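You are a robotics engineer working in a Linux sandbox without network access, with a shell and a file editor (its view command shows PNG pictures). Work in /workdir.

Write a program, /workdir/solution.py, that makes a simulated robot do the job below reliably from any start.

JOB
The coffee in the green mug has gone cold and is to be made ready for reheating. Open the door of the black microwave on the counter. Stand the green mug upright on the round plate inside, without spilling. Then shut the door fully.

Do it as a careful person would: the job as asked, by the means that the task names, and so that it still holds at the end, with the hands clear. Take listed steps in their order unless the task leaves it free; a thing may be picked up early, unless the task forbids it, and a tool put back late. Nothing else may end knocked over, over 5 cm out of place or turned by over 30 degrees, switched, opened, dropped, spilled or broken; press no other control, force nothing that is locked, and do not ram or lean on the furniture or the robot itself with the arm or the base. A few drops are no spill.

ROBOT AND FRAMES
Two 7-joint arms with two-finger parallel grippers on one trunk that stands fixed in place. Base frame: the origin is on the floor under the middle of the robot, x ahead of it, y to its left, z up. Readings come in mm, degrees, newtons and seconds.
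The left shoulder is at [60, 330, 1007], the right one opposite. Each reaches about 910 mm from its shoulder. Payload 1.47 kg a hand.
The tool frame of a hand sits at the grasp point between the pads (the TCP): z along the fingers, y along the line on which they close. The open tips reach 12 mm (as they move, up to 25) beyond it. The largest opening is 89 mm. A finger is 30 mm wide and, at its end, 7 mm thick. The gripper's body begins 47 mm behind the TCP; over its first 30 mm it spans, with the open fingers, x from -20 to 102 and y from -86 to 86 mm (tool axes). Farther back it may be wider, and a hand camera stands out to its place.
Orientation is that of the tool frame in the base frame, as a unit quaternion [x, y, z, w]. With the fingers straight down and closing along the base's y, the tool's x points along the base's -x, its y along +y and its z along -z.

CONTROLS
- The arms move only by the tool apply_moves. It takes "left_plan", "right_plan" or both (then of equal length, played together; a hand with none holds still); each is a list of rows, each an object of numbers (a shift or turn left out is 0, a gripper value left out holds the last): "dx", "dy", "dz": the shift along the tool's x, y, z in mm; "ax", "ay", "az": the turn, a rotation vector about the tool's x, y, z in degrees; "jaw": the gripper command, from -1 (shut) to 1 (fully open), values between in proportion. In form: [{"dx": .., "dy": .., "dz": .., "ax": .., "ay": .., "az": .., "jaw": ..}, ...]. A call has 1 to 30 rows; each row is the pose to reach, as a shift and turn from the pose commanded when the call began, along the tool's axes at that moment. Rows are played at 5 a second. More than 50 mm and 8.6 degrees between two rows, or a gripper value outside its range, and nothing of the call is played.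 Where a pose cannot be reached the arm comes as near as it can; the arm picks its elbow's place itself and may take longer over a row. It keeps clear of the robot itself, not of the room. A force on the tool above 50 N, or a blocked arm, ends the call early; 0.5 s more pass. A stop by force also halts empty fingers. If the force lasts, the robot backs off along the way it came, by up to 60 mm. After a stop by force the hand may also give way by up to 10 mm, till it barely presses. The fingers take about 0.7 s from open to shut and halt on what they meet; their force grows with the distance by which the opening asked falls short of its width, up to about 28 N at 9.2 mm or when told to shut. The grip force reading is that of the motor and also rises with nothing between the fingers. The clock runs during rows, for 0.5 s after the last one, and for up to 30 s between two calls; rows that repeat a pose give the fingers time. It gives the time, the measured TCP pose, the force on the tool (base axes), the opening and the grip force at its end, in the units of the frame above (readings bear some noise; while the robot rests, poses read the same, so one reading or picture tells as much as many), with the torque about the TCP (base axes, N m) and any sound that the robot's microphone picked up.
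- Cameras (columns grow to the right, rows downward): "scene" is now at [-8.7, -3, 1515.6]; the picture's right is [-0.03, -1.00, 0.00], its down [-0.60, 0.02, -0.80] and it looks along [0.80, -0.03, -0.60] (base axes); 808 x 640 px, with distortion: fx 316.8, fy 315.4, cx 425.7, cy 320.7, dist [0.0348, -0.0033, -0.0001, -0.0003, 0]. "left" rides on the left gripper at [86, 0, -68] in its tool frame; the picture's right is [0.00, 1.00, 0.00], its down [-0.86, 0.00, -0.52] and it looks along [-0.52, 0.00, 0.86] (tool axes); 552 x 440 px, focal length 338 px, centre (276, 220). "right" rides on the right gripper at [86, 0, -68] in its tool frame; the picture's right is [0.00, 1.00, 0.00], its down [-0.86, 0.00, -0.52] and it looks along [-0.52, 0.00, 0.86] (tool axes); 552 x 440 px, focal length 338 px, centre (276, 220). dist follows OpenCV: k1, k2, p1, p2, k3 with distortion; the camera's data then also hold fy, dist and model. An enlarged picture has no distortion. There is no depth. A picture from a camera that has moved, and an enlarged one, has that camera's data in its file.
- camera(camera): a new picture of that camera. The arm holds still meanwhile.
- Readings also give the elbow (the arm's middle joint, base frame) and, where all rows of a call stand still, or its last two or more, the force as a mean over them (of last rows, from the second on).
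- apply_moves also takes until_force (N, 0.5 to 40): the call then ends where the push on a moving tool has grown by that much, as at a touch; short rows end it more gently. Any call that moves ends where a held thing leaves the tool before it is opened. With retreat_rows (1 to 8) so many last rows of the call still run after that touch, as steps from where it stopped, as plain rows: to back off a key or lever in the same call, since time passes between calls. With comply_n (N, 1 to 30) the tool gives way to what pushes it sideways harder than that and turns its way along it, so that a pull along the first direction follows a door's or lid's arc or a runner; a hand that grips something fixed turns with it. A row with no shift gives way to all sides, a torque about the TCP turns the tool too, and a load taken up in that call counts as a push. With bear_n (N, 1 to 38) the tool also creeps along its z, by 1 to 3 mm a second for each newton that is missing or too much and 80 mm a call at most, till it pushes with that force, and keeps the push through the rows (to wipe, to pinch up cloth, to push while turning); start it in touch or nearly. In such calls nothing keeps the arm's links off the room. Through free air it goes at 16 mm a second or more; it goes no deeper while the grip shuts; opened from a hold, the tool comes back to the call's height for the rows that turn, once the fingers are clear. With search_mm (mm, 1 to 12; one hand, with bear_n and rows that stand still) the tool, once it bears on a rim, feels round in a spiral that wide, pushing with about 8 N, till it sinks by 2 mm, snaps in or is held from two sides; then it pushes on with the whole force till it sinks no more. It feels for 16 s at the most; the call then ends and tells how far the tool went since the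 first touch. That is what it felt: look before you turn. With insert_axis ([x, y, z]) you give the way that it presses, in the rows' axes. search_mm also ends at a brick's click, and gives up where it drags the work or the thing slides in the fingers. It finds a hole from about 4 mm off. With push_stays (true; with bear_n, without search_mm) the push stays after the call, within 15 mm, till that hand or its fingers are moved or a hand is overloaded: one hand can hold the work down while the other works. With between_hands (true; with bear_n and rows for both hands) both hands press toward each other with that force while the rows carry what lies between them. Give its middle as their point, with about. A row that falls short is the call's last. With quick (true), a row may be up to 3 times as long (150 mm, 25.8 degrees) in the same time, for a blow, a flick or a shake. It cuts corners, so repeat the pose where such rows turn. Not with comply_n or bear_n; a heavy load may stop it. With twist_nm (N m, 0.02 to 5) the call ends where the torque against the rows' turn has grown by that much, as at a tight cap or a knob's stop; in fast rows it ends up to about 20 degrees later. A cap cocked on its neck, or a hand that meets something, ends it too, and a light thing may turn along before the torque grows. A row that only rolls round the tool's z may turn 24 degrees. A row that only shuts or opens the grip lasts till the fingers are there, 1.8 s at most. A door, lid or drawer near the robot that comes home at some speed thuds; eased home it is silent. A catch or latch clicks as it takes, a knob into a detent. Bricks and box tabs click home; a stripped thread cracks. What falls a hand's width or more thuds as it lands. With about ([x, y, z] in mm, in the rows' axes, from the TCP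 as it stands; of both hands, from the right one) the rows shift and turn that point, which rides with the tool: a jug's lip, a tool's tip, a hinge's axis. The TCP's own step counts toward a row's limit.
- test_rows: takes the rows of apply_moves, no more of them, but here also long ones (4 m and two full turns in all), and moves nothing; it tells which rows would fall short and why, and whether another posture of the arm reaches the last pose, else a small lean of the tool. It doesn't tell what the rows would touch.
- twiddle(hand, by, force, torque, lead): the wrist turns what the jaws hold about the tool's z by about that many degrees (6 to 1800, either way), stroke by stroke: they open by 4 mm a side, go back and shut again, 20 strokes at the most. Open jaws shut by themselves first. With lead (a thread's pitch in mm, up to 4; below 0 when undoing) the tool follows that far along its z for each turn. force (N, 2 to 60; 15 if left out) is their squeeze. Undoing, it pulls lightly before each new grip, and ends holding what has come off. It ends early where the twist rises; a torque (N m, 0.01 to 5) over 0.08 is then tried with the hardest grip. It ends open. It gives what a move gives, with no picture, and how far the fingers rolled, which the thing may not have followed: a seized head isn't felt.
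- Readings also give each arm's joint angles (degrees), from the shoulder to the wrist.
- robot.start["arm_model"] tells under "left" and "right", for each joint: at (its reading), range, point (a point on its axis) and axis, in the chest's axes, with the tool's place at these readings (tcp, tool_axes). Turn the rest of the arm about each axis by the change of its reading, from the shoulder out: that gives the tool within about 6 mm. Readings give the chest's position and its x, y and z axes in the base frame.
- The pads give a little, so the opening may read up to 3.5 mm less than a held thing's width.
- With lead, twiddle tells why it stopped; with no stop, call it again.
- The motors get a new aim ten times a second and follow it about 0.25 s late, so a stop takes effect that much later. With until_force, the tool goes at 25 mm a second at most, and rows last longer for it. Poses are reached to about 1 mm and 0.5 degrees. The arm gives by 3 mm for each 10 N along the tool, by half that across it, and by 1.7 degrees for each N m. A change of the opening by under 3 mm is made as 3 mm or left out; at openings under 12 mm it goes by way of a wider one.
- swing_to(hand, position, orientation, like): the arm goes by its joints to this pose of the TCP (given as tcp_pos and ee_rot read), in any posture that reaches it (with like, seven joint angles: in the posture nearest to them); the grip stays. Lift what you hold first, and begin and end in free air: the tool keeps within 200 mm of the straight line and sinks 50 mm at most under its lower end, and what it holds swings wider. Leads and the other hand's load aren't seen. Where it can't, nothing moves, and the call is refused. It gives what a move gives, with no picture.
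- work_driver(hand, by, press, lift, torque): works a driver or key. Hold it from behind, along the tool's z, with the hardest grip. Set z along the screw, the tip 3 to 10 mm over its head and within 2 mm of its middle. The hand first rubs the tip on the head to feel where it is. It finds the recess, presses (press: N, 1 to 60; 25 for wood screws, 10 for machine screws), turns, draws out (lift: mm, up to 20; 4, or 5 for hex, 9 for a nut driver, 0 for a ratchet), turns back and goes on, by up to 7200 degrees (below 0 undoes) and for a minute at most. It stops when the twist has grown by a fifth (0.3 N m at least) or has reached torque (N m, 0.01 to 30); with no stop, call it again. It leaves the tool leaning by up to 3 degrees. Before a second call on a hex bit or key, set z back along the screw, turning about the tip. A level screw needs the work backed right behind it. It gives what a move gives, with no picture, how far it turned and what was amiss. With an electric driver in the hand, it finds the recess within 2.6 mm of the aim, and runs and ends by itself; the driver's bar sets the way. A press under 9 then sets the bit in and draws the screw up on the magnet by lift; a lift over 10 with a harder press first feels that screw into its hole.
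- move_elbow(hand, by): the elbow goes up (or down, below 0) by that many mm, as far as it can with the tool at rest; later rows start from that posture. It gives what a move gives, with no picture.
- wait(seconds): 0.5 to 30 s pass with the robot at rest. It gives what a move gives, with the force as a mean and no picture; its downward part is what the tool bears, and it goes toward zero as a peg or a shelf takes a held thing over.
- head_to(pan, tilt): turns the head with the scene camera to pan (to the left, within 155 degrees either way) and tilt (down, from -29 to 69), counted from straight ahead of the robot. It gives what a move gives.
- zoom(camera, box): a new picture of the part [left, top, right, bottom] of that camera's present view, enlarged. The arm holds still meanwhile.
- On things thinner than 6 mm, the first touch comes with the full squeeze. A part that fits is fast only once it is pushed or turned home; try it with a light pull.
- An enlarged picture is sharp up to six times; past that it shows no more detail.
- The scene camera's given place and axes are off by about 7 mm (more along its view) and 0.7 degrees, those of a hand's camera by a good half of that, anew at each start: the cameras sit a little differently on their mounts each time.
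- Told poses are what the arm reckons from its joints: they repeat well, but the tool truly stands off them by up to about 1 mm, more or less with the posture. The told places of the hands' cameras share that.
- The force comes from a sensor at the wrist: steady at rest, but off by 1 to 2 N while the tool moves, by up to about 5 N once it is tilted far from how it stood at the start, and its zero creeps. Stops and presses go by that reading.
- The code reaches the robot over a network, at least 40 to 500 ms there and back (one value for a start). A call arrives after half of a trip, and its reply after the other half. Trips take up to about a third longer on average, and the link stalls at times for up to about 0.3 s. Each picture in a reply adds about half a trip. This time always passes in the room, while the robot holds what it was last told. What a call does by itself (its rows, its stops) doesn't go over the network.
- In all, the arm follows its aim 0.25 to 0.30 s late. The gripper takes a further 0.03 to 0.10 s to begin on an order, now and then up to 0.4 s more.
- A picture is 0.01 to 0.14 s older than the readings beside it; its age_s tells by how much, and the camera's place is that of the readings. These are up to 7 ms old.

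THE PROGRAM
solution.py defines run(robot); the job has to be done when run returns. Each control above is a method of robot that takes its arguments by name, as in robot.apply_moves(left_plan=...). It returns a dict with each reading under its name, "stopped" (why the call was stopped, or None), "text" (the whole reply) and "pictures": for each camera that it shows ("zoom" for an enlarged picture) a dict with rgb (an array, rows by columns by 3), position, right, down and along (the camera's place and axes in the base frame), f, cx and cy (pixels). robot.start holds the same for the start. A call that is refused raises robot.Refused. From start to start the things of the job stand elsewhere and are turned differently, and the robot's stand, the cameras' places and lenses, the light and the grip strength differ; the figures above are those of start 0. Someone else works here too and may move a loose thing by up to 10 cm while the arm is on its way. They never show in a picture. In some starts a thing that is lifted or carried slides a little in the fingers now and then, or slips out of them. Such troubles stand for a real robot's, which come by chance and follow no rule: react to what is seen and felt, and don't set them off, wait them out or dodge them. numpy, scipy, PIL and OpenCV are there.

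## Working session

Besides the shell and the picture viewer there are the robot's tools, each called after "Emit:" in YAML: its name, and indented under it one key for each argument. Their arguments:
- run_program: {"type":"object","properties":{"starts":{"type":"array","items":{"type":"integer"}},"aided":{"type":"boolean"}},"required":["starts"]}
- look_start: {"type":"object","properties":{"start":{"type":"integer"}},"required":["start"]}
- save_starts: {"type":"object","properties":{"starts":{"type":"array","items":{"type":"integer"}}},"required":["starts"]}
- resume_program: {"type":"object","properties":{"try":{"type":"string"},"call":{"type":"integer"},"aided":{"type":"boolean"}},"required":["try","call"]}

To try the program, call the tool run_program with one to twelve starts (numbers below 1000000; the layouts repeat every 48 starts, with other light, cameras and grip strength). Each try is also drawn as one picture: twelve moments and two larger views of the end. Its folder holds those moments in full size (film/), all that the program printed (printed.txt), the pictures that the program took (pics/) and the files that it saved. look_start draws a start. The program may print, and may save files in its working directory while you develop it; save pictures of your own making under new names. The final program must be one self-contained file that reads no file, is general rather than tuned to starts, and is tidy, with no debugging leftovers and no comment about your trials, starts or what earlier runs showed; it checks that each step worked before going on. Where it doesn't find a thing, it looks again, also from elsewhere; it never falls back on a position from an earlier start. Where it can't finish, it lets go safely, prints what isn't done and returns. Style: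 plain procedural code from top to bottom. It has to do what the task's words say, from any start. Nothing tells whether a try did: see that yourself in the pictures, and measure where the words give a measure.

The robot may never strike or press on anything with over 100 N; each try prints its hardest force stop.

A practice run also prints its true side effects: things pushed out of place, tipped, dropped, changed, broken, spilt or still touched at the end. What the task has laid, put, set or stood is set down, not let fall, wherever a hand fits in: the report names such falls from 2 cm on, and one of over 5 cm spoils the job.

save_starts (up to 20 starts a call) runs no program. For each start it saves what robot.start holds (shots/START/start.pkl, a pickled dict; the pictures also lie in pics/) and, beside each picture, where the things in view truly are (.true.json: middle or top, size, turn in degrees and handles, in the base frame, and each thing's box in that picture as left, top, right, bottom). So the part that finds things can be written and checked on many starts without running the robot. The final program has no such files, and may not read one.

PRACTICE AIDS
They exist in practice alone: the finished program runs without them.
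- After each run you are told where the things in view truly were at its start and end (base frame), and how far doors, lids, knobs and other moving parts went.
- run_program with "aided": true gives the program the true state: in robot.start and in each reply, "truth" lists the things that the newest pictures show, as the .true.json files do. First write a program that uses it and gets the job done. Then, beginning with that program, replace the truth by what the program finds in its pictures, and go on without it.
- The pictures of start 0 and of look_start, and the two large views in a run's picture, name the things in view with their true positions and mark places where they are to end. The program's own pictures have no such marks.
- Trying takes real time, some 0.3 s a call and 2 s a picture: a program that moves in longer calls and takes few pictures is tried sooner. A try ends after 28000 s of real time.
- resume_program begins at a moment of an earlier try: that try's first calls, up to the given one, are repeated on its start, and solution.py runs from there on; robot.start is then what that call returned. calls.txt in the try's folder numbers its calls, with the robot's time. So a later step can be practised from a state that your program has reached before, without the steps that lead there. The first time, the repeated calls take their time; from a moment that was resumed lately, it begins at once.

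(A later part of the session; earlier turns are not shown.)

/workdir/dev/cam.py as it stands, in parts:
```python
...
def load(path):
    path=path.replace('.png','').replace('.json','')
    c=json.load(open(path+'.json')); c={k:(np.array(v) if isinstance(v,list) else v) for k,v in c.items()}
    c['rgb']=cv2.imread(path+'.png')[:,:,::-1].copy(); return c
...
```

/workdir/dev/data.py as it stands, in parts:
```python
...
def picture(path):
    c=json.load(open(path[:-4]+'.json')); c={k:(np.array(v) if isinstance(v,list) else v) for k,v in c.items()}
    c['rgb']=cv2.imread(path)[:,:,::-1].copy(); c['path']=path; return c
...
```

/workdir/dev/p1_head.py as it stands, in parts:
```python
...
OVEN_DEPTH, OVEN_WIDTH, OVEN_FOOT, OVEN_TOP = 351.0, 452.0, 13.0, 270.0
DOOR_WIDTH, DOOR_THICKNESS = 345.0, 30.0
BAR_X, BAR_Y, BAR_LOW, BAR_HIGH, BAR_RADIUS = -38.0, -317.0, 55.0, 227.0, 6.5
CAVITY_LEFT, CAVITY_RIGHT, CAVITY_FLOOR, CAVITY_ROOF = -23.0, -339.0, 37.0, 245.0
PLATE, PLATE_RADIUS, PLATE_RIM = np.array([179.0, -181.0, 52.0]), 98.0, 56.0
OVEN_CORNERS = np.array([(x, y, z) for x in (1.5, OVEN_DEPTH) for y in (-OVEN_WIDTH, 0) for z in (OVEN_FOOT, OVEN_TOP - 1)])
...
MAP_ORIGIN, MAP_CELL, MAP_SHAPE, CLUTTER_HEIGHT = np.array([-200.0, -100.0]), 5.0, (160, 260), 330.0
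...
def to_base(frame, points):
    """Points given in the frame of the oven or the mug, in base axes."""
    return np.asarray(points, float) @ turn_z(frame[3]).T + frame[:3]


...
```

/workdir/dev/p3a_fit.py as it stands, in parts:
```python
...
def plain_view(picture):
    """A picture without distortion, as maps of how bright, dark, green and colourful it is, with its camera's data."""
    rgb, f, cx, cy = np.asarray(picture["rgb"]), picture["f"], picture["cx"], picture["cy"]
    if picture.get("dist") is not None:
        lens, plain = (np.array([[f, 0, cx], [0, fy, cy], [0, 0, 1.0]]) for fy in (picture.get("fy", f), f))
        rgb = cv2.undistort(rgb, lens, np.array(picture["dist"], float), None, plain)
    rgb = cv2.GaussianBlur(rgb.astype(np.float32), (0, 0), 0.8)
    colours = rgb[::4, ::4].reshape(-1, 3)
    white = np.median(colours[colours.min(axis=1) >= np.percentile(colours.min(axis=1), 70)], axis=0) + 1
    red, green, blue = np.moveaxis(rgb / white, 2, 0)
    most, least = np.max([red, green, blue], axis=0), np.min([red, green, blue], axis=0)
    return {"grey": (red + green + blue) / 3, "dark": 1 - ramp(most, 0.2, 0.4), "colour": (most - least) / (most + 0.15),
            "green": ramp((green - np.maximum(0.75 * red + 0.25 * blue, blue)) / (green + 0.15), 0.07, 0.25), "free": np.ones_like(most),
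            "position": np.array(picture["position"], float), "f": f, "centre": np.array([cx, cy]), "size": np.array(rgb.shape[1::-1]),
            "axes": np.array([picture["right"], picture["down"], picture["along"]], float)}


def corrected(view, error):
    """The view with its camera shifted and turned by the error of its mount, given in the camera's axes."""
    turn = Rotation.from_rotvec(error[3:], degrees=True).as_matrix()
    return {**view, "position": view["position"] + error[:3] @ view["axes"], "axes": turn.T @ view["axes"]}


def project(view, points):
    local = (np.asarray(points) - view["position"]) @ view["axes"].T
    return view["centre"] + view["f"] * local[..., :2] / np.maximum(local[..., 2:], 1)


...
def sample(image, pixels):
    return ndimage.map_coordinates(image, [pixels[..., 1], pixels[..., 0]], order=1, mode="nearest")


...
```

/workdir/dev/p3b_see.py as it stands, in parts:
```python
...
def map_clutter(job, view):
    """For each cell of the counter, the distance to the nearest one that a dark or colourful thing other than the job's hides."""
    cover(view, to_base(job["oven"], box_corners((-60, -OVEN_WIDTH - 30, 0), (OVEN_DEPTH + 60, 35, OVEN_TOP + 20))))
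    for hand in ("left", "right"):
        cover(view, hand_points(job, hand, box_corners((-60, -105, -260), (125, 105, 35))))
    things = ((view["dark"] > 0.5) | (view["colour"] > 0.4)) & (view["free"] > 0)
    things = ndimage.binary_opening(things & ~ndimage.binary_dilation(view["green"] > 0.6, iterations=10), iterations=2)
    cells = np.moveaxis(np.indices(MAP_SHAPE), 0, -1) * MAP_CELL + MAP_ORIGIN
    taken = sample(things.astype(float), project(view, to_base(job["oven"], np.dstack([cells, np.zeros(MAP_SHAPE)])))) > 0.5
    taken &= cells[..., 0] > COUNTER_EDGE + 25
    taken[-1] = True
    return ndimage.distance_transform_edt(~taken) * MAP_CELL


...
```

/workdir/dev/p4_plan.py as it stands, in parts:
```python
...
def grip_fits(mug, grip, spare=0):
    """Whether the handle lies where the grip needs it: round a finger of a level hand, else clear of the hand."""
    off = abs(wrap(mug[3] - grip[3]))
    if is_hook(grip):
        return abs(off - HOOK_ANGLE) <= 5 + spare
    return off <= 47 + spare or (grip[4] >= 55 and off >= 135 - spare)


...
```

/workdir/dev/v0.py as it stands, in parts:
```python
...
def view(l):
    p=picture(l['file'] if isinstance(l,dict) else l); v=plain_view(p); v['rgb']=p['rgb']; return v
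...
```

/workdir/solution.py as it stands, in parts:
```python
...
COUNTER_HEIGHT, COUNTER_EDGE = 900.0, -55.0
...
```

```bash
cd /workdir; cat dev/p5_main.py dev/p6_dev.py dev/build.sh; ls runs | tail -5
```

```text
# ---------------------------------------------------------------- the mug

def holds_mug(job, hand):
    return 70 < opening(job, hand) < 83


def aimed_again(grip, mug, seen):
    """The grip that was meant for the mug, for the mug as it is now seen; None if it has moved too far for that."""
    turn = wrap(seen[3] - mug[3])
    if np.linalg.norm(seen[:3] - mug[:3]) > 20 or abs(turn) > 15:
        return None
    return grip_pose(seen, grip[3] + (turn if is_hook(grip) else 0), grip[4], grip[2] - mug[2])


def take_mug(job, hand, mug, grip):
    """From above the stand-off, come at the mug, looking again at each stage, and grip it.

    Returns the mug's pose as last seen (None if it was not) and whether it is held. If not, the hand is back where it was.
    """
    path = [job["pose"][hand]]
    for back in (STAND_OFF, 55, 0):
        seen = see_mug(job, hand, mug)
        grip = None if seen is None else aimed_again(grip, mug, seen)
        mug = seen
        if grip is None or min(clearance(job, placed(HAND_BALLS, backed_off(grip, distance))) for distance in (0, 40)) < -2:
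            break
        way = [backed_off(grip, back)] if back else [backed_off(grip, 50), grip]
        if move(job, hand, way, 10, until_force=7) and np.linalg.norm(job["pose"][hand][:3] - way[-1][:3]) > 5:
            mug = None
            break
        if back:
            path.append(job["pose"][hand])
    else:
        set_jaws(job, hand, -1)
        mug = see_mug(job, hand, mug)
        if holds_mug(job, hand) and mug is not None and grip_fits(mug, job["pose"][hand], 7):
            return mug, True
        set_jaws(job, hand, 1)
    travel(job, hand, path[::-1], 20)
    return mug, False


def set_down(job, hand, pose):
    """Lower the mug until it is borne, let go and back off. At the pose, the mug would stand had it not slid in the fingers."""
    move(job, hand, [pose - 10 * UP], 3, until_force=4)
    set_jaws(job, hand, 0.85)
    move(job, hand, [pose], 4)
    set_jaws(job, hand, 1)
    travel(job, hand, [backed_off(pose, 50), backed_off(pose, STAND_OFF)], 17)


def carry(job, hand, way, feel=()):
    """Carry the gripped mug along the way, feeling for a touch on the legs named, and stand it at the end.

    If it is held up on the way, it is put back. Returns the pose at which the hand let go, and whether that is the way's end.
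    """
    path = [job["pose"][hand]]
    for leg, pose in enumerate(way[:-1]):
        if leg in feel:
            settle_elbow(job)
        stopped = move(job, hand, [pose], 10, 5, until_force=8) if leg in feel else move(job, hand, [pose], 20, 5)
        if stopped or not holds_mug(job, hand):
            travel(job, hand, path[:0:-1], 20, 5)
            set_down(job, hand, path[0])
            return path[0], False
        path.append(pose)
    set_down(job, hand, way[-1])
    return way[-1], True


def fetch_once(job, mug, plan):
    """Carry out a plan of the left hand. Returns the mug's pose as seen afterwards, or None."""
    swing(job, "left", plan["gate"])
    path = [job["pose"]["left"]] + plan["coming"][:-1]
    travel(job, "left", path[1:])
    mug, held = take_mug(job, "left", mug, plan["grip"])
    if held:
        grip = job["pose"]["left"]
        way = [pose + (grip - plan["grip"]) * UP for pose in plan["way"]]
        way[0] = plan["way"][0] + grip - plan["grip"]
        end, arrived = carry(job, "left", way)
        mug = see_mug(job, "left", carried(mug, grip, end))
        path = plan["leaving"][::-1] if arrived else path
    travel(job, "left", path[::-1])
    return mug


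def stage_mug(job):
    """With the left hand, stand the mug on the oven so that the right hand can take it. Returns its pose there."""
    mug = None
    for _ in range(10):
        if mug is None:
            mug = find_mug(job)
        if right_grip(job, mug) is not None:
            return mug
        plan = plan_lift(job, mug) or (None if on_oven(job, mug) else plan_turn(job, mug))
        mug = fetch_once(job, mug, plan) if plan else None
    raise Failed("the mug could not be fetched")


def put_in(job, mug):
    """Carry the gripped mug from the top of the oven onto the plate and draw the hand out. Returns whether it got there."""
    grip = job["pose"]["right"]
    foot = to_frame(job["oven"], grip[:3])[2] - OVEN_TOP
    high, low = (oven_pose(job, -45, PLATE[1] - 9, foot + z, 8, OVEN_PITCH) for z in (OVEN_TOP + CARRY_HEIGHT, PLATE_RIM + 15))
    over, end = (oven_pose(job, PLATE[0] - 2, PLATE[1], foot + z, 0, OVEN_PITCH) for z in (PLATE_RIM + 15, PLATE[2]))
    if not carry(job, "right", [grip + CARRY_HEIGHT * UP, high, (high + low) / 2, low, over, end], feel=(2, 4))[1]:
        return False
    expected = carried(mug, grip, end)
    mug = see_mug(job, "right", expected)
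    travel(job, "right", [low], 20)
    mug = see_mug(job, "right", expected) if mug is None else mug
    settle_elbow(job)
    travel(job, "right", [high])
    offset = None if mug is None else to_frame(job["oven"], mug[:3]) - PLATE
    if offset is None or np.hypot(*offset[:2]) > PLATE_RADIUS - MUG_RADIUS or abs(offset[2]) > 10:
        raise Failed("the mug is not seen standing on the plate")
    return True


def load_mug(job, mug):
    """With the right hand, take the mug from the top of the oven and stand it on the plate. Returns whether that was done."""
    swing(job, "right", RIGHT_STEEP)
    gate, done = job["pose"]["right"], False
    travel(job, "right", [RIGHT_HALFWAY])
    for _ in range(5):
        mug = find_mug(job) if mug is None else mug
        grip = right_grip(job, mug)
        if grip is None:
            break
        settle_elbow(job, ELBOW_HALFWAY)
        travel(job, "right", [backed_off(grip, STAND_OFF) + 40 * UP])
        settle_elbow(job)
        mug, held = take_mug(job, "right", mug, grip)
        done = held and put_in(job, mug)
        if held and not done:
            mug = None
            travel(job, "right", [job["pose"]["right"] + 40 * UP])
        travel(job, "right", [RIGHT_HALFWAY])
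        if done:
            break
    travel(job, "right", [gate])
    return done


# ---------------------------------------------------------------- the door

def bar_pose(job, angle, height=BAR_GRIP, lean=0.0, out=0.0):
    """The right hand's pose over the top of the door's bar, with the door at that angle."""
    door = door_frame(job["oven"], angle)
    return np.r_[to_base(door, (BAR_X - out, BAR_Y, height)), door[3] + 180, 100 + lean]


def way_to_bar(job, angle):
    """Waypoints from the gate down to the bar. High up, the hand leans toward the shoulder to stay in reach."""
    lean = np.interp(angle, [0, DOOR_OPEN], [12, -30])
    way = [bar_pose(job, angle, OVER_DOOR, lean, 15), bar_pose(job, angle, 252, lean / 5), bar_pose(job, angle)]
    return way if angle < 45 else [oven_pose(job, -200, -220, OVER_DOOR + 22, 110, 80)] + way


def holds_bar(job):
    return abs(opening(job, "right") - 2 * BAR_RADIUS) < 4


def grip_bar(job, angle):
    """From the gate, grip the bar of the door, thought to stand at that angle. If that fails, the hand goes back."""
    swing(job, "right", RIGHT_STEEP)
    set_jaws(job, "right", 0.1)
    travel(job, "right", way_to_bar(job, angle)[:-2])
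    seen = see_door(job, angle)
    for other in np.clip(angle + np.array([-20, 20]), 0, DOOR_OPEN):
        if seen is None:
            travel(job, "right", way_to_bar(job, other)[-3:-2])
            seen = see_door(job, other)
    if seen is None:
        travel(job, "right", way_to_bar(job, angle)[-3::-1] + [gate_pose(job, "right", RIGHT_STEEP)])
        return False
    angle = angle if abs(seen - angle) < 1.5 else seen
    way = way_to_bar(job, angle)[-3:]
    travel(job, "right", way[:2], 25)
    job["zero"] = force(job, "right")
    if not move(job, "right", way[2:], 10, until_force=8):
        set_jaws(job, "right", -1)
    if not holds_bar(job):
        leave_bar(job, angle)
    return holds_bar(job)


def door_angle(job):
    """The door's angle, by the place of the hand that holds its bar."""
    x, y, _ = to_frame(job["oven"], job["pose"]["right"][:3])
    return wrap(np.degrees(np.arctan2(BAR_Y, BAR_X) - np.arctan2(y, x)))


def turn_door(job, by, step=25.0):
    """Lead the gripped bar round the hinge, giving way to its pull toward or from the hinge. Returns whether all went freely."""
    pose, hinge = job["pose"]["right"], job["oven"][:3]
    along = turn_z(pose[3])[:, 1]
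    give = along * ((force(job, "right") - job["zero"]) @ along) / STIFFNESS
    arc = [np.r_[hinge + turn_z(turn) @ (pose[:3] + give - hinge), pose[3] + turn, pose[4]] for turn in np.linspace(0, -by, 5)[1:]]
    return not move(job, "right", arc, step) and holds_bar(job)


def swing_door(job, goal):
    count = int(np.ceil(abs(goal - door_angle(job)) / 15))
    return all(turn_door(job, (goal - door_angle(job)) / left) for left in range(count, 0, -1))


def leave_bar(job, angle):
    """Let go of the bar and go back to the gate. Returns the door's angle as seen on the way, or None."""
    set_jaws(job, "right", 0.1)
    way = way_to_bar(job, angle)[::-1]
    travel(job, "right", way[1:3], 20)
    seen = see_door(job, angle)
    travel(job, "right", way[3:] + [gate_pose(job, "right", RIGHT_STEEP)])
    set_jaws(job, "right", 1)
    return seen


def open_door(job):
    """Pull the door out of its catch and swing it open. Returns its angle."""
    angle = 0.0
    for _ in range(3):
        if not grip_bar(job, angle):
            continue
        led = turn_door(job, 4, 3) and swing_door(job, DOOR_OPEN)
        angle = max(door_angle(job), 0)
        seen = leave_bar(job, angle)
        if seen is not None and abs(seen - angle) > 2:
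            angle = seen
        if angle > DOOR_OPEN - 5 and (led or seen is not None):
            return angle
    raise Failed("the door could not be opened")


def press_home(job):
    """Push the nearly shut door until its catch has clicked and it gives no more. Returns whether it is home."""
    clicked = False
    for _ in range(30):
        moved = turn_door(job, -0.4)
        clicked = clicked or "click" in job["now"]["text"]
        push = (force(job, "right") - job["zero"]) @ turn_z(job["pose"]["right"][3])[:, 0]
        if not moved or push > (15 if clicked else 42):
            return clicked or push > 42
    return clicked


def shut_door(job, angle):
    for _ in range(3):
        if not grip_bar(job, angle):
            continue
        home = swing_door(job, 2.5) and press_home(job)
        angle = max(door_angle(job), 0)
        seen = leave_bar(job, 0.0 if home else angle)
        angle = angle if seen is None else max(seen, 0)
        if home and angle < 0.8:
            return
    raise Failed("the door could not be shut")


# ---------------------------------------------------------------- the job

def ready_arms(job):
    """Raise both hands, check their cameras and bring them to their gates, out of the head's view of the counter."""
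    for hand, mirror, gates in (("right", -1, [RIGHT_STEEP]), ("left", 1, [LEFT_UPRIGHT, (LEFT_UPRIGHT + LEFT_STEEP) / 2, LEFT_STEEP])):
        pose = job["pose"][hand]
        set_jaws(job, hand, 1)
        travel(job, hand, [np.r_[310, mirror * max(280, mirror * pose[1]), 1290, pose[3:]]])
        check_camera(job, hand)
        for gate in gates:
            swing(job, hand, gate)


def let_go(job):
    """Stand a held mug on what is under it, release what the fingers hold and draw them back."""
    for hand in ("left", "right"):
        pose, loaded = job["pose"][hand], holds_mug(job, hand)
        if loaded and move(job, hand, [np.r_[pose[:2], COUNTER_HEIGHT + 35, pose[3:]]], 5, until_force=4) in (None, FELL_SHORT):
            print("The mug is still held, as nothing was felt under it.")
        elif opening(job, hand) < 85:
            set_jaws(job, hand, 1 if loaded else 0.1)
            move(job, hand, [backed_off(job["pose"][hand], STAND_OFF)], 10, until_force=8)


def run(robot):
    job = {"robot": robot, "now": {}, "pose": {}, "mount": {camera: np.zeros(6) for camera in ("scene", "left", "right")}}
    note(job, robot.start)
    left_to_do = "opening the door, standing the mug on the plate and shutting the door"
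    try:
        ready_arms(job)
        survey(job)
        for _ in range(2):
            mug = stage_mug(job)
            angle = open_door(job)
            left_to_do = "standing the mug on the plate and shutting the door"
            loaded = load_mug(job, mug)
            left_to_do = "shutting the door" if loaded else left_to_do
            # The left hand works only beside the shut door, so the door is shut before a new try too.
            shut_door(job, angle)
            if loaded:
                print("Done: the mug stands on the plate and the door is shut.")
                return
        raise Failed("the mug could not be put in")
    except (Failed, robot.Refused) as reason:
        print(f"Not done: {left_to_do}; {reason}.")
    try:
        let_go(job)
    except robot.Refused as reason:
        print(f"The hands could not be cleared; {reason}.")


# ---------------------------------------------------------------- development log
import pickle
LOG, TRUTH, LINES = [], {}, []
def _r(x, n=0): return None if x is None else (np.round(x, n).tolist() if n else np.round(x).astype(int).tolist())
def _say(*a): open("trace.txt", "a").write(" ".join(map(str, a)) + "\n")
class _Robot:
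    def __init__(s, r): s.r = r
    def __getattr__(s, k):
        f = getattr(s.r, k)
        if k not in ("camera", "zoom"): return f
        def g(**a):
            reply = f(**a); t = reply.get("truth"); t = t["things"] if isinstance(t, dict) else t or []
            TRUTH.clear(); TRUTH.update({x["name"]: x for x in t}); return reply
        return g
def _wrap(name, after):
    f = globals()[name]
    def g(*a, **k):
        r = f(*a, **k); after(r, *a, **k); return r
    globals()[name] = g
def _look(r, job, camera, box=None):
    LOG.append(dict(camera=camera, truth=dict(TRUTH), pose={k: v.copy() for k, v in job["pose"].items()}, oven=job.get("oven"), mount=dict(job["mount"]), clutter=None,
                    now={k: v for k, v in job["now"].items() if k not in ("pictures", "arm_model", "truth", "text")}))
    pickle.dump(LOG, open("log.pkl", "wb"))
def _fit_mug(r, view, guess, reach):
    m = TRUTH.get("mug"); e = None
    if m and r is not None:
        a = np.radians(m["yaw"]); e = r - [m["centre"][0] - 19 * np.cos(a), m["centre"][1] - 19 * np.sin(a), m["foot_top_z"][0], m["yaw"]]; e[3] = wrap(e[3])
    LOG[-1]["guess"] = guess
    _say("mug", len(LOG) - 1, LOG[-1]["camera"], _r(r), "from guess", None if r is None else _r(np.r_[(r - guess)[:3], wrap(r[3] - guess[3])]), "" if e is None else ("err", _r(e, 1)))
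    if r is None: print("no mug in view", len(LOG) - 1, LOG[-1]["camera"])
def _move(r, job, hand, way, *a, **k):
    if r:
        _say("stop", hand, job["now"]["t"], r[:70], _r(job["pose"][hand]), "goal", _r(way[-1]), k)
        if k.get("until_force") != 4: print("stop", hand, job["now"]["t"], r[:60], _r(job["pose"][hand]), "goal", _r(way[-1]))
    elif k.get("until_force") == 4: print("no touch", hand)
def _survey(r, job):
    _say("oven", _r(job["oven"], 1), {k: _r(v, 1) for k, v in job["mount"].items()}); np.save("clutter.npy", job["clutter"]); print("oven", _r(job["oven"], 1))
def _take(r, job, hand, mug, grip):
    _say("take", hand, job["now"]["t"], _r(grip), r[1], opening(job, hand), "F", _r(force(job, hand)))
    if not r[1]: print("not taken", hand, job["now"]["t"], _r(mug), _r(r[0]))
_wrap("look", _look); _wrap("fit_mug", _fit_mug); _wrap("move", _move); _wrap("survey", _survey); _wrap("take_mug", _take)
_wrap("see_door", lambda r, job, a: _say("door", len(LOG) - 1, round(a, 1), _r(r, 1), _r(job.get("door zero"), 1)))
_wrap("press_home", lambda r, job: _say("home", r, _r(door_angle(job), 1), _r(force(job, "right") - job["zero"])))
_wrap("grip_bar", lambda r, job, a: (_say("bar", r, _r(force(job, "right") - job.get("zero", 0))), r or print("bar missed")))
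_wrap("fit_mount", lambda r, *a: r is None and print("no mount"))
_wrap("swing", lambda r, job, hand, gate: np.abs(joints_of(job, hand) - gate).max() > 20 and print("posture", hand, _r(joints_of(job, hand))))
_run = run
def run(robot): _run(_Robot(robot))
#!/bin/sh
# sh dev/build.sh -> final program; sh dev/build.sh dev -> with the development log
cd /workdir; cat dev/p1_head.py dev/p2_move.py dev/p3a_fit.py dev/p3b_see.py dev/p4_plan.py dev/p5_main.py ${1:+dev/p6_dev.py} > solution.py; python3 -m py_compile solution.py
024_start6
024_start7
024_start9
025_start12
025_start20
```

```bash
cd /workdir; ls runs/025_start12 runs/025_start12/pics | head -60; cat runs/025_start12/trace.txt; cat dev/v0.py
```

```text
runs/025_start12:
calls.txt
clutter.npy
film
film.png
log.pkl
pics
printed.txt
solution.py
trace.txt

runs/025_start12/pics:
000_left.json
000_left.png
000_right.json
000_right.png
000_scene.json
000_scene.png
004_right.json
004_right.png
012_left.json
012_left.png
019_scene.json
019_scene.png
020_zoom.json
020_zoom.png
022_left.json
022_left.png
026_scene.json
026_scene.png
028_scene.json
028_scene.png
029_zoom.json
029_zoom.png
031_left.json
031_left.png
037_left.json
037_left.png
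040_left.json
040_left.png
042_left.json
042_left.png
046_left.json
046_left.png
058_left.json
058_left.png
063_right.json
063_right.png
080_right.json
080_right.png
090_right.json
090_right.png
093_right.json
093_right.png
095_right.json
095_right.png
099_right.json
099_right.png
113_right.json
113_right.png
oven [586.8, 29.4, 900.0, 0.3] {'scene': [2.6, -6.7, 6.2, -0.4, -0.2, -0.6], 'left': [-0.5, -1.9, 10.6, -0.0, 0.0, 0.0], 'right': [2.4, -3.0, -1.9, 0.0, 0.0, 0.2]}
mug 7 scene [689, 191, 899, 108] from guess [22, -4, -1, -88] ('err', [7.3, 0.6, -0.9, -0.3])
mug 8 left [682, 194, 899, 108] from guess [-7, 4, 0, 1] ('err', [0.4, 4.5, -1.3, 0.4])
mug 9 left [684, 194, 898, 108] from guess [2, 0, -1, 0] ('err', [2.4, 4.5, -2.4, 0.3])
mug 10 left [686, 196, 898, 108] from guess [2, 1, 0, 0] ('err', [4.1, 5.8, -2.2, 0.3])
mug 11 left [686, 195, 898, 109] from guess [0, -1, 0, 1] ('err', [3.9, 5.3, -2.1, 1.1])
mug 12 left [684, 195, 899, 109] from guess [-2, 0, 1, 0] ('err', [1.9, 3.4, -0.8, -0.1])
take left 59.2 [680, 194, 949, 11, 8] True 77.5 F [2, 2, 3]
stop left 71.8 stopped in row 13 (left hand): the force on the tool changed by as muc [682, -61, 1218, 15, 8] goal [682, -60, 1208, 15, 8] {'until_force': 4}
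mug 13 left [681, -59, 1170, 112] from guess [-1, 0, 0, 0] ('err', [0.9, 3.2, -0.3, -0.8])
door 14 0.0 0.0 1.0
bar True [0, -4, 0]
door 15 86.1 87.1 1.0
mug 16 right [682, -61, 1170, 112] from guess [0, -2, 0, 0] ('err', [1.1, 1.3, -0.2, -1.3])
mug 17 right [681, -61, 1170, 112] from guess [0, 0, 0, 0] ('err', [0.7, 1.2, 0.1, -1.4])
mug 18 right [682, -61, 1170, 112] from guess [0, 0, 0, 1] ('err', [1.1, 1.2, -0.2, -0.6])
mug 19 right [680, -61, 1170, 113] from guess [-1, 0, 0, 1] ('err', [-0.1, 1.4, -0.0, 0.1])
take right 132.7 [679, -60, 1220, 15, 3] True 77.5 F [2, 1, 1]
stop right 156.6 stopped in row 9 (right hand): the force on the tool changed by as muc [766, -151, 1003, 0, 3] goal [765, -151, 991, 0, 3] {'until_force': 4}
mug 20 right [771, -152, 950, 100] from guess [5, -1, -2, 1] ('err', [5.4, 0.2, -1.7, 1.5])
door 21 86.1 87.2 1.0
bar True [-4, 0, 0]
home True 0.3 [-16, 0, -1]
door 22 0.0 -0.1 1.0
import os; os.environ['OMP_NUM_THREADS']=os.environ['OPENBLAS_NUM_THREADS']='1'
import sys, time; sys.path.insert(0,'dev')
from data import *; from mont import mont
exec(open('dev/p1_head.py').read())
np.set_printoptions(precision=1,suppress=True,linewidth=170)
exec(open('dev/p3a_fit.py').read())
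def view(l):
    p=picture(l['file'] if isinstance(l,dict) else l); v=plain_view(p); v['rgb']=p['rgb']; return v
def draw(v,edges,k=1,im=None):
    if im is None: im=cv2.resize(v['rgb'][:,:,::-1].astype(np.uint8),None,fx=k,fy=k)
    for a,b in np.clip((project(v,edges)+.5)*k-.5,-9000,9000): cv2.line(im,tuple((a*16).astype(int).tolist()),tuple((b*16).astype(int).tolist()),(0,0,255),1,cv2.LINE_AA,4)
    return im
def tool(l,h): return Rotation.from_quat(l['now'][h+'_ee_rot']).as_matrix(), np.array(l['now'][h+'_tcp_pos'])
def offset(l,h='left'):
    R,t=tool(l,h); return fit_mount(view(l),FINGER_EDGES@R.T+t,HAND_MOUNT)
DOORLOG=[]; MUGLOG=[]
def mask_fingers(v,l,h):
    R,t=tool(l,h); w=l['now'][h+'_grip_width']/2
    for s in(-1,1): cover(v,np.vstack([box_corners((-17,s*(w-2),-20),(17,s*(w+10),15)),box_corners((-17,s*(w-2),-45),(17,s*(w+30),-25))])@R.T+t)
```

```bash
cd /workdir; cat > dev/t10.py <<'E'
exec(open('dev/v0.py').read())
import pickle
exec(open('dev/p2_move.py').read()); exec(open('dev/p3b_see.py').read())
ims=[]
for run in ('025_start12','025_start20'):
    L=pickle.load(open(f'runs/{run}/log.pkl','rb'))
    import glob
    files=sorted(glob.glob(f'runs/{run}/pics/*_scene.png'))
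    l=[x for x in L if x['camera']=='scene'][2]
    p=picture(files[2]); v=corrected(plain_view(p),l['mount']['scene'])
    job={'oven':l['oven'],'pose':l['pose'],'now':l['now']}
    d=map_clutter(job,v)
    cells=np.moveaxis(np.indices(MAP_SHAPE),0,-1)*MAP_CELL+MAP_ORIGIN
    px=project(v,to_base(job['oven'],np.dstack([cells,np.zeros(MAP_SHAPE)])))
    im=cv2.cvtColor((np.clip(v['grey'],0,1.2)*200).astype(np.uint8),cv2.COLOR_GRAY2BGR)
    im=cv2.copyMakeBorder(im,0,0,150,0,cv2.BORDER_CONSTANT,value=(255,200,200))
    for q in px[d==0][::3]: cv2.circle(im,(int(q[0])+150,int(q[1])),1,(0,0,255),-1)
    ims.append(im[:,:650])
cv2.imwrite('dev/m1.png',np.hstack(ims))
E
python3 dev/t10.py; cat dev/data.py
```

```text
import pickle, glob, os, json, numpy as np, cv2
def picture(path):
    c=json.load(open(path[:-4]+'.json')); c={k:(np.array(v) if isinstance(v,list) else v) for k,v in c.items()}
    c['rgb']=cv2.imread(path)[:,:,::-1].copy(); c['path']=path; return c
def entries(run):
    L=pickle.load(open(run+'/log.pkl','rb'))
    files=[f for f in sorted(glob.glob(run+'/pics/*.png')) if not os.path.basename(f).startswith('000')]
    assert len(files)==len(L),(run,len(files),len(L))
    for l,f in zip(L,files): l['file']=f
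    return L
def true_mug(l):
    m=l['truth'].get('mug')
    if m is None: return None
    a=np.radians(m['yaw']); return np.array([m['centre'][0]-19*np.cos(a),m['centre'][1]-19*np.sin(a),m['foot_top_z'][0],m['yaw']])
def true_oven(L):
    for l in L:
        if 'microwave door' in l['truth']:
            p=l['truth']['microwave door']['pivot']; return np.array([p[0],p[1],900,0.])
RUNS=sorted(glob.glob('runs/02[34]_start*'))
```

View /workdir/dev/m1.png

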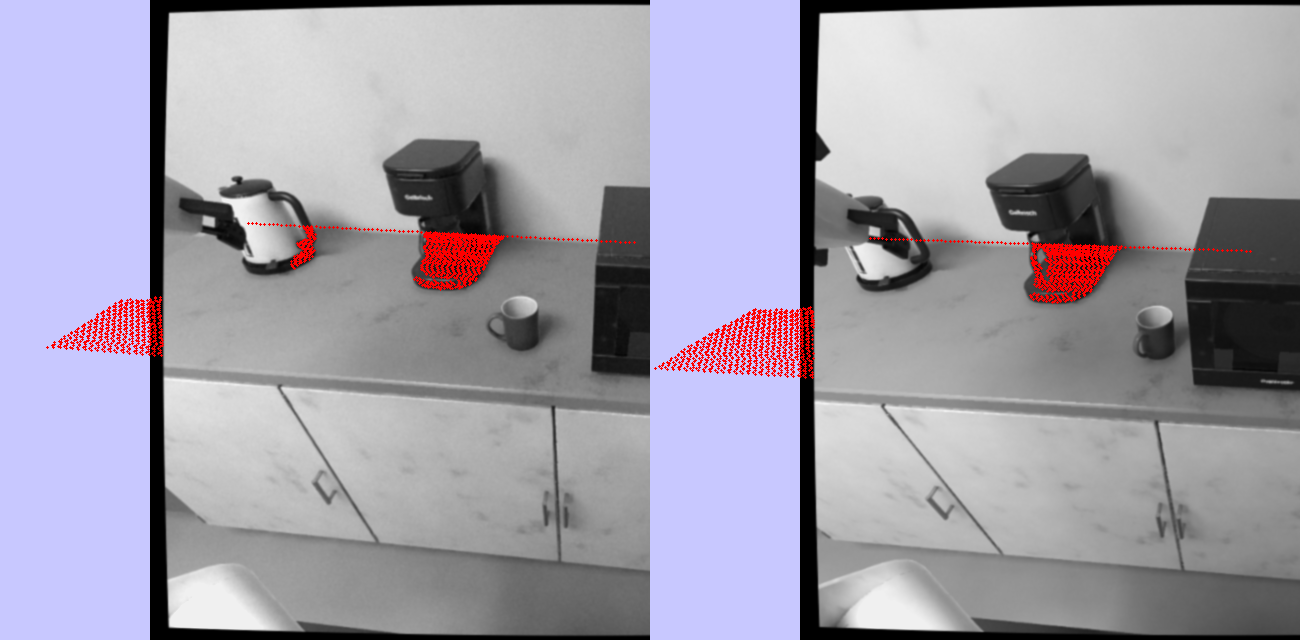

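```bash
cd /workdir; python3 - <<'E'
import re
def sub(f,a,b):
    s=open(f).read(); assert s.count(a)==1,(f,a,s.count(a)); open(f,'w').write(s.replace(a,b))
sub('dev/p3a_fit.py','''        rgb = cv2.undistort(rgb, lens, np.array(picture["dist"], float), None, plain)
''','''        maps = cv2.initUndistortRectifyMap(lens, np.array(picture["dist"], float), None, plain, rgb.shape[1::-1], cv2.CV_32FC1)
        rgb = cv2.remap(rgb, *maps, cv2.INTER_LINEAR, borderMode=cv2.BORDER_REPLICATE)
''')
sub('dev/p3b_see.py','''    taken = sample(things.astype(float), project(view, to_base(job["oven"], np.dstack([cells, np.zeros(MAP_SHAPE)])))) > 0.5
    taken &= cells[..., 0] > COUNTER_EDGE + 25
''','''    pixels = project(view, to_base(job["oven"], np.dstack([cells, np.zeros(MAP_SHAPE)])))
    taken = (sample(things.astype(float), pixels) > 0.5) & ((0 <= pixels) & (pixels < view["size"])).all(axis=2)
    taken &= cells[..., 0] > COUNTER_EDGE + 25
''')
sub('dev/p4_plan.py','(grip[4] >= 55 and off','(grip[4] >= 50 and off')
E
sh dev/build.sh; python3 - <<'E'
import re,ast
s=open('/workdir/solution.py').read()
t=ast.parse(s)
names=[n.id for n in ast.walk(t) if isinstance(n,ast.Name)]
from collections import Counter
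c=Counter(names)
print([k for k,v in c.items() if v==1 and k.isupper()])
print([f.name for f in t.body if isinstance(f,ast.FunctionDef) and c[f.name]==0])
print(max(map(len,s.splitlines())), sum(len(l)>130 for l in s.splitlines()), len(s.splitlines()))
E
python3 - <<'E'
import json,glob,numpy as np
rows={}
for d in sorted(glob.glob('/workdir/shots/*')):
    fs=glob.glob(d+'/pics/*scene*.true.json')
    if not fs: continue
    t=json.load(open(fs[0])); t=t['things'] if isinstance(t,dict) else t
    T={x['name']:x for x in t}
    if 'microwave door' not in T: continue
    P=np.array(T['microwave door']['pivot'][:2])
    for n,x in T.items():
        c=x.get('centre') or x.get('top')
        rows.setdefault(n,[]).append(np.array(c[:2])-P)
for n,v in rows.items():
    v=np.array(v); print(n,len(v),v.min(0).round(),v.max(0).round())
E
```

```text
['DOOR_WIDTH', 'DOOR_THICKNESS', 'BAR_LOW', 'CAVITY_LEFT', 'CAVITY_RIGHT', 'CAVITY_FLOOR', 'CAVITY_ROOF']
[]
146 18 1126
microwave door 48 [  14. -172.] [  14. -172.]
mug 48 [-8. 60.] [176. 540.]
microwave power dial 44 [ -14. -402.] [ -14. -401.]
microwave timer dial 45 [ -14. -402.] [ -14. -401.]
microwave turntable 14 [ 179. -181.] [ 179. -180.]
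microwave plate 8 [ 179. -181.] [ 179. -180.]
```

```bash
cd /workdir; python3 - <<'E'
def sub(f,a,b):
    s=open(f).read(); assert s.count(a)==1,(f,a,s.count(a)); open(f,'w').write(s.replace(a,b))
sub('dev/p1_head.py','DOOR_WIDTH, DOOR_THICKNESS = 345.0, 30.0\n','')
sub('dev/p1_head.py','BAR_X, BAR_Y, BAR_LOW, BAR_HIGH, BAR_RADIUS = -38.0, -317.0, 55.0, 227.0, 6.5','BAR_X, BAR_Y, BAR_HIGH, BAR_RADIUS = -38.0, -317.0, 227.0, 6.5')
sub('dev/p1_head.py','CAVITY_LEFT, CAVITY_RIGHT, CAVITY_FLOOR, CAVITY_ROOF = -23.0, -339.0, 37.0, 245.0\n','')
E
sh dev/build.sh dev; python3 dev/t10.py
```

```text
(no output)
```

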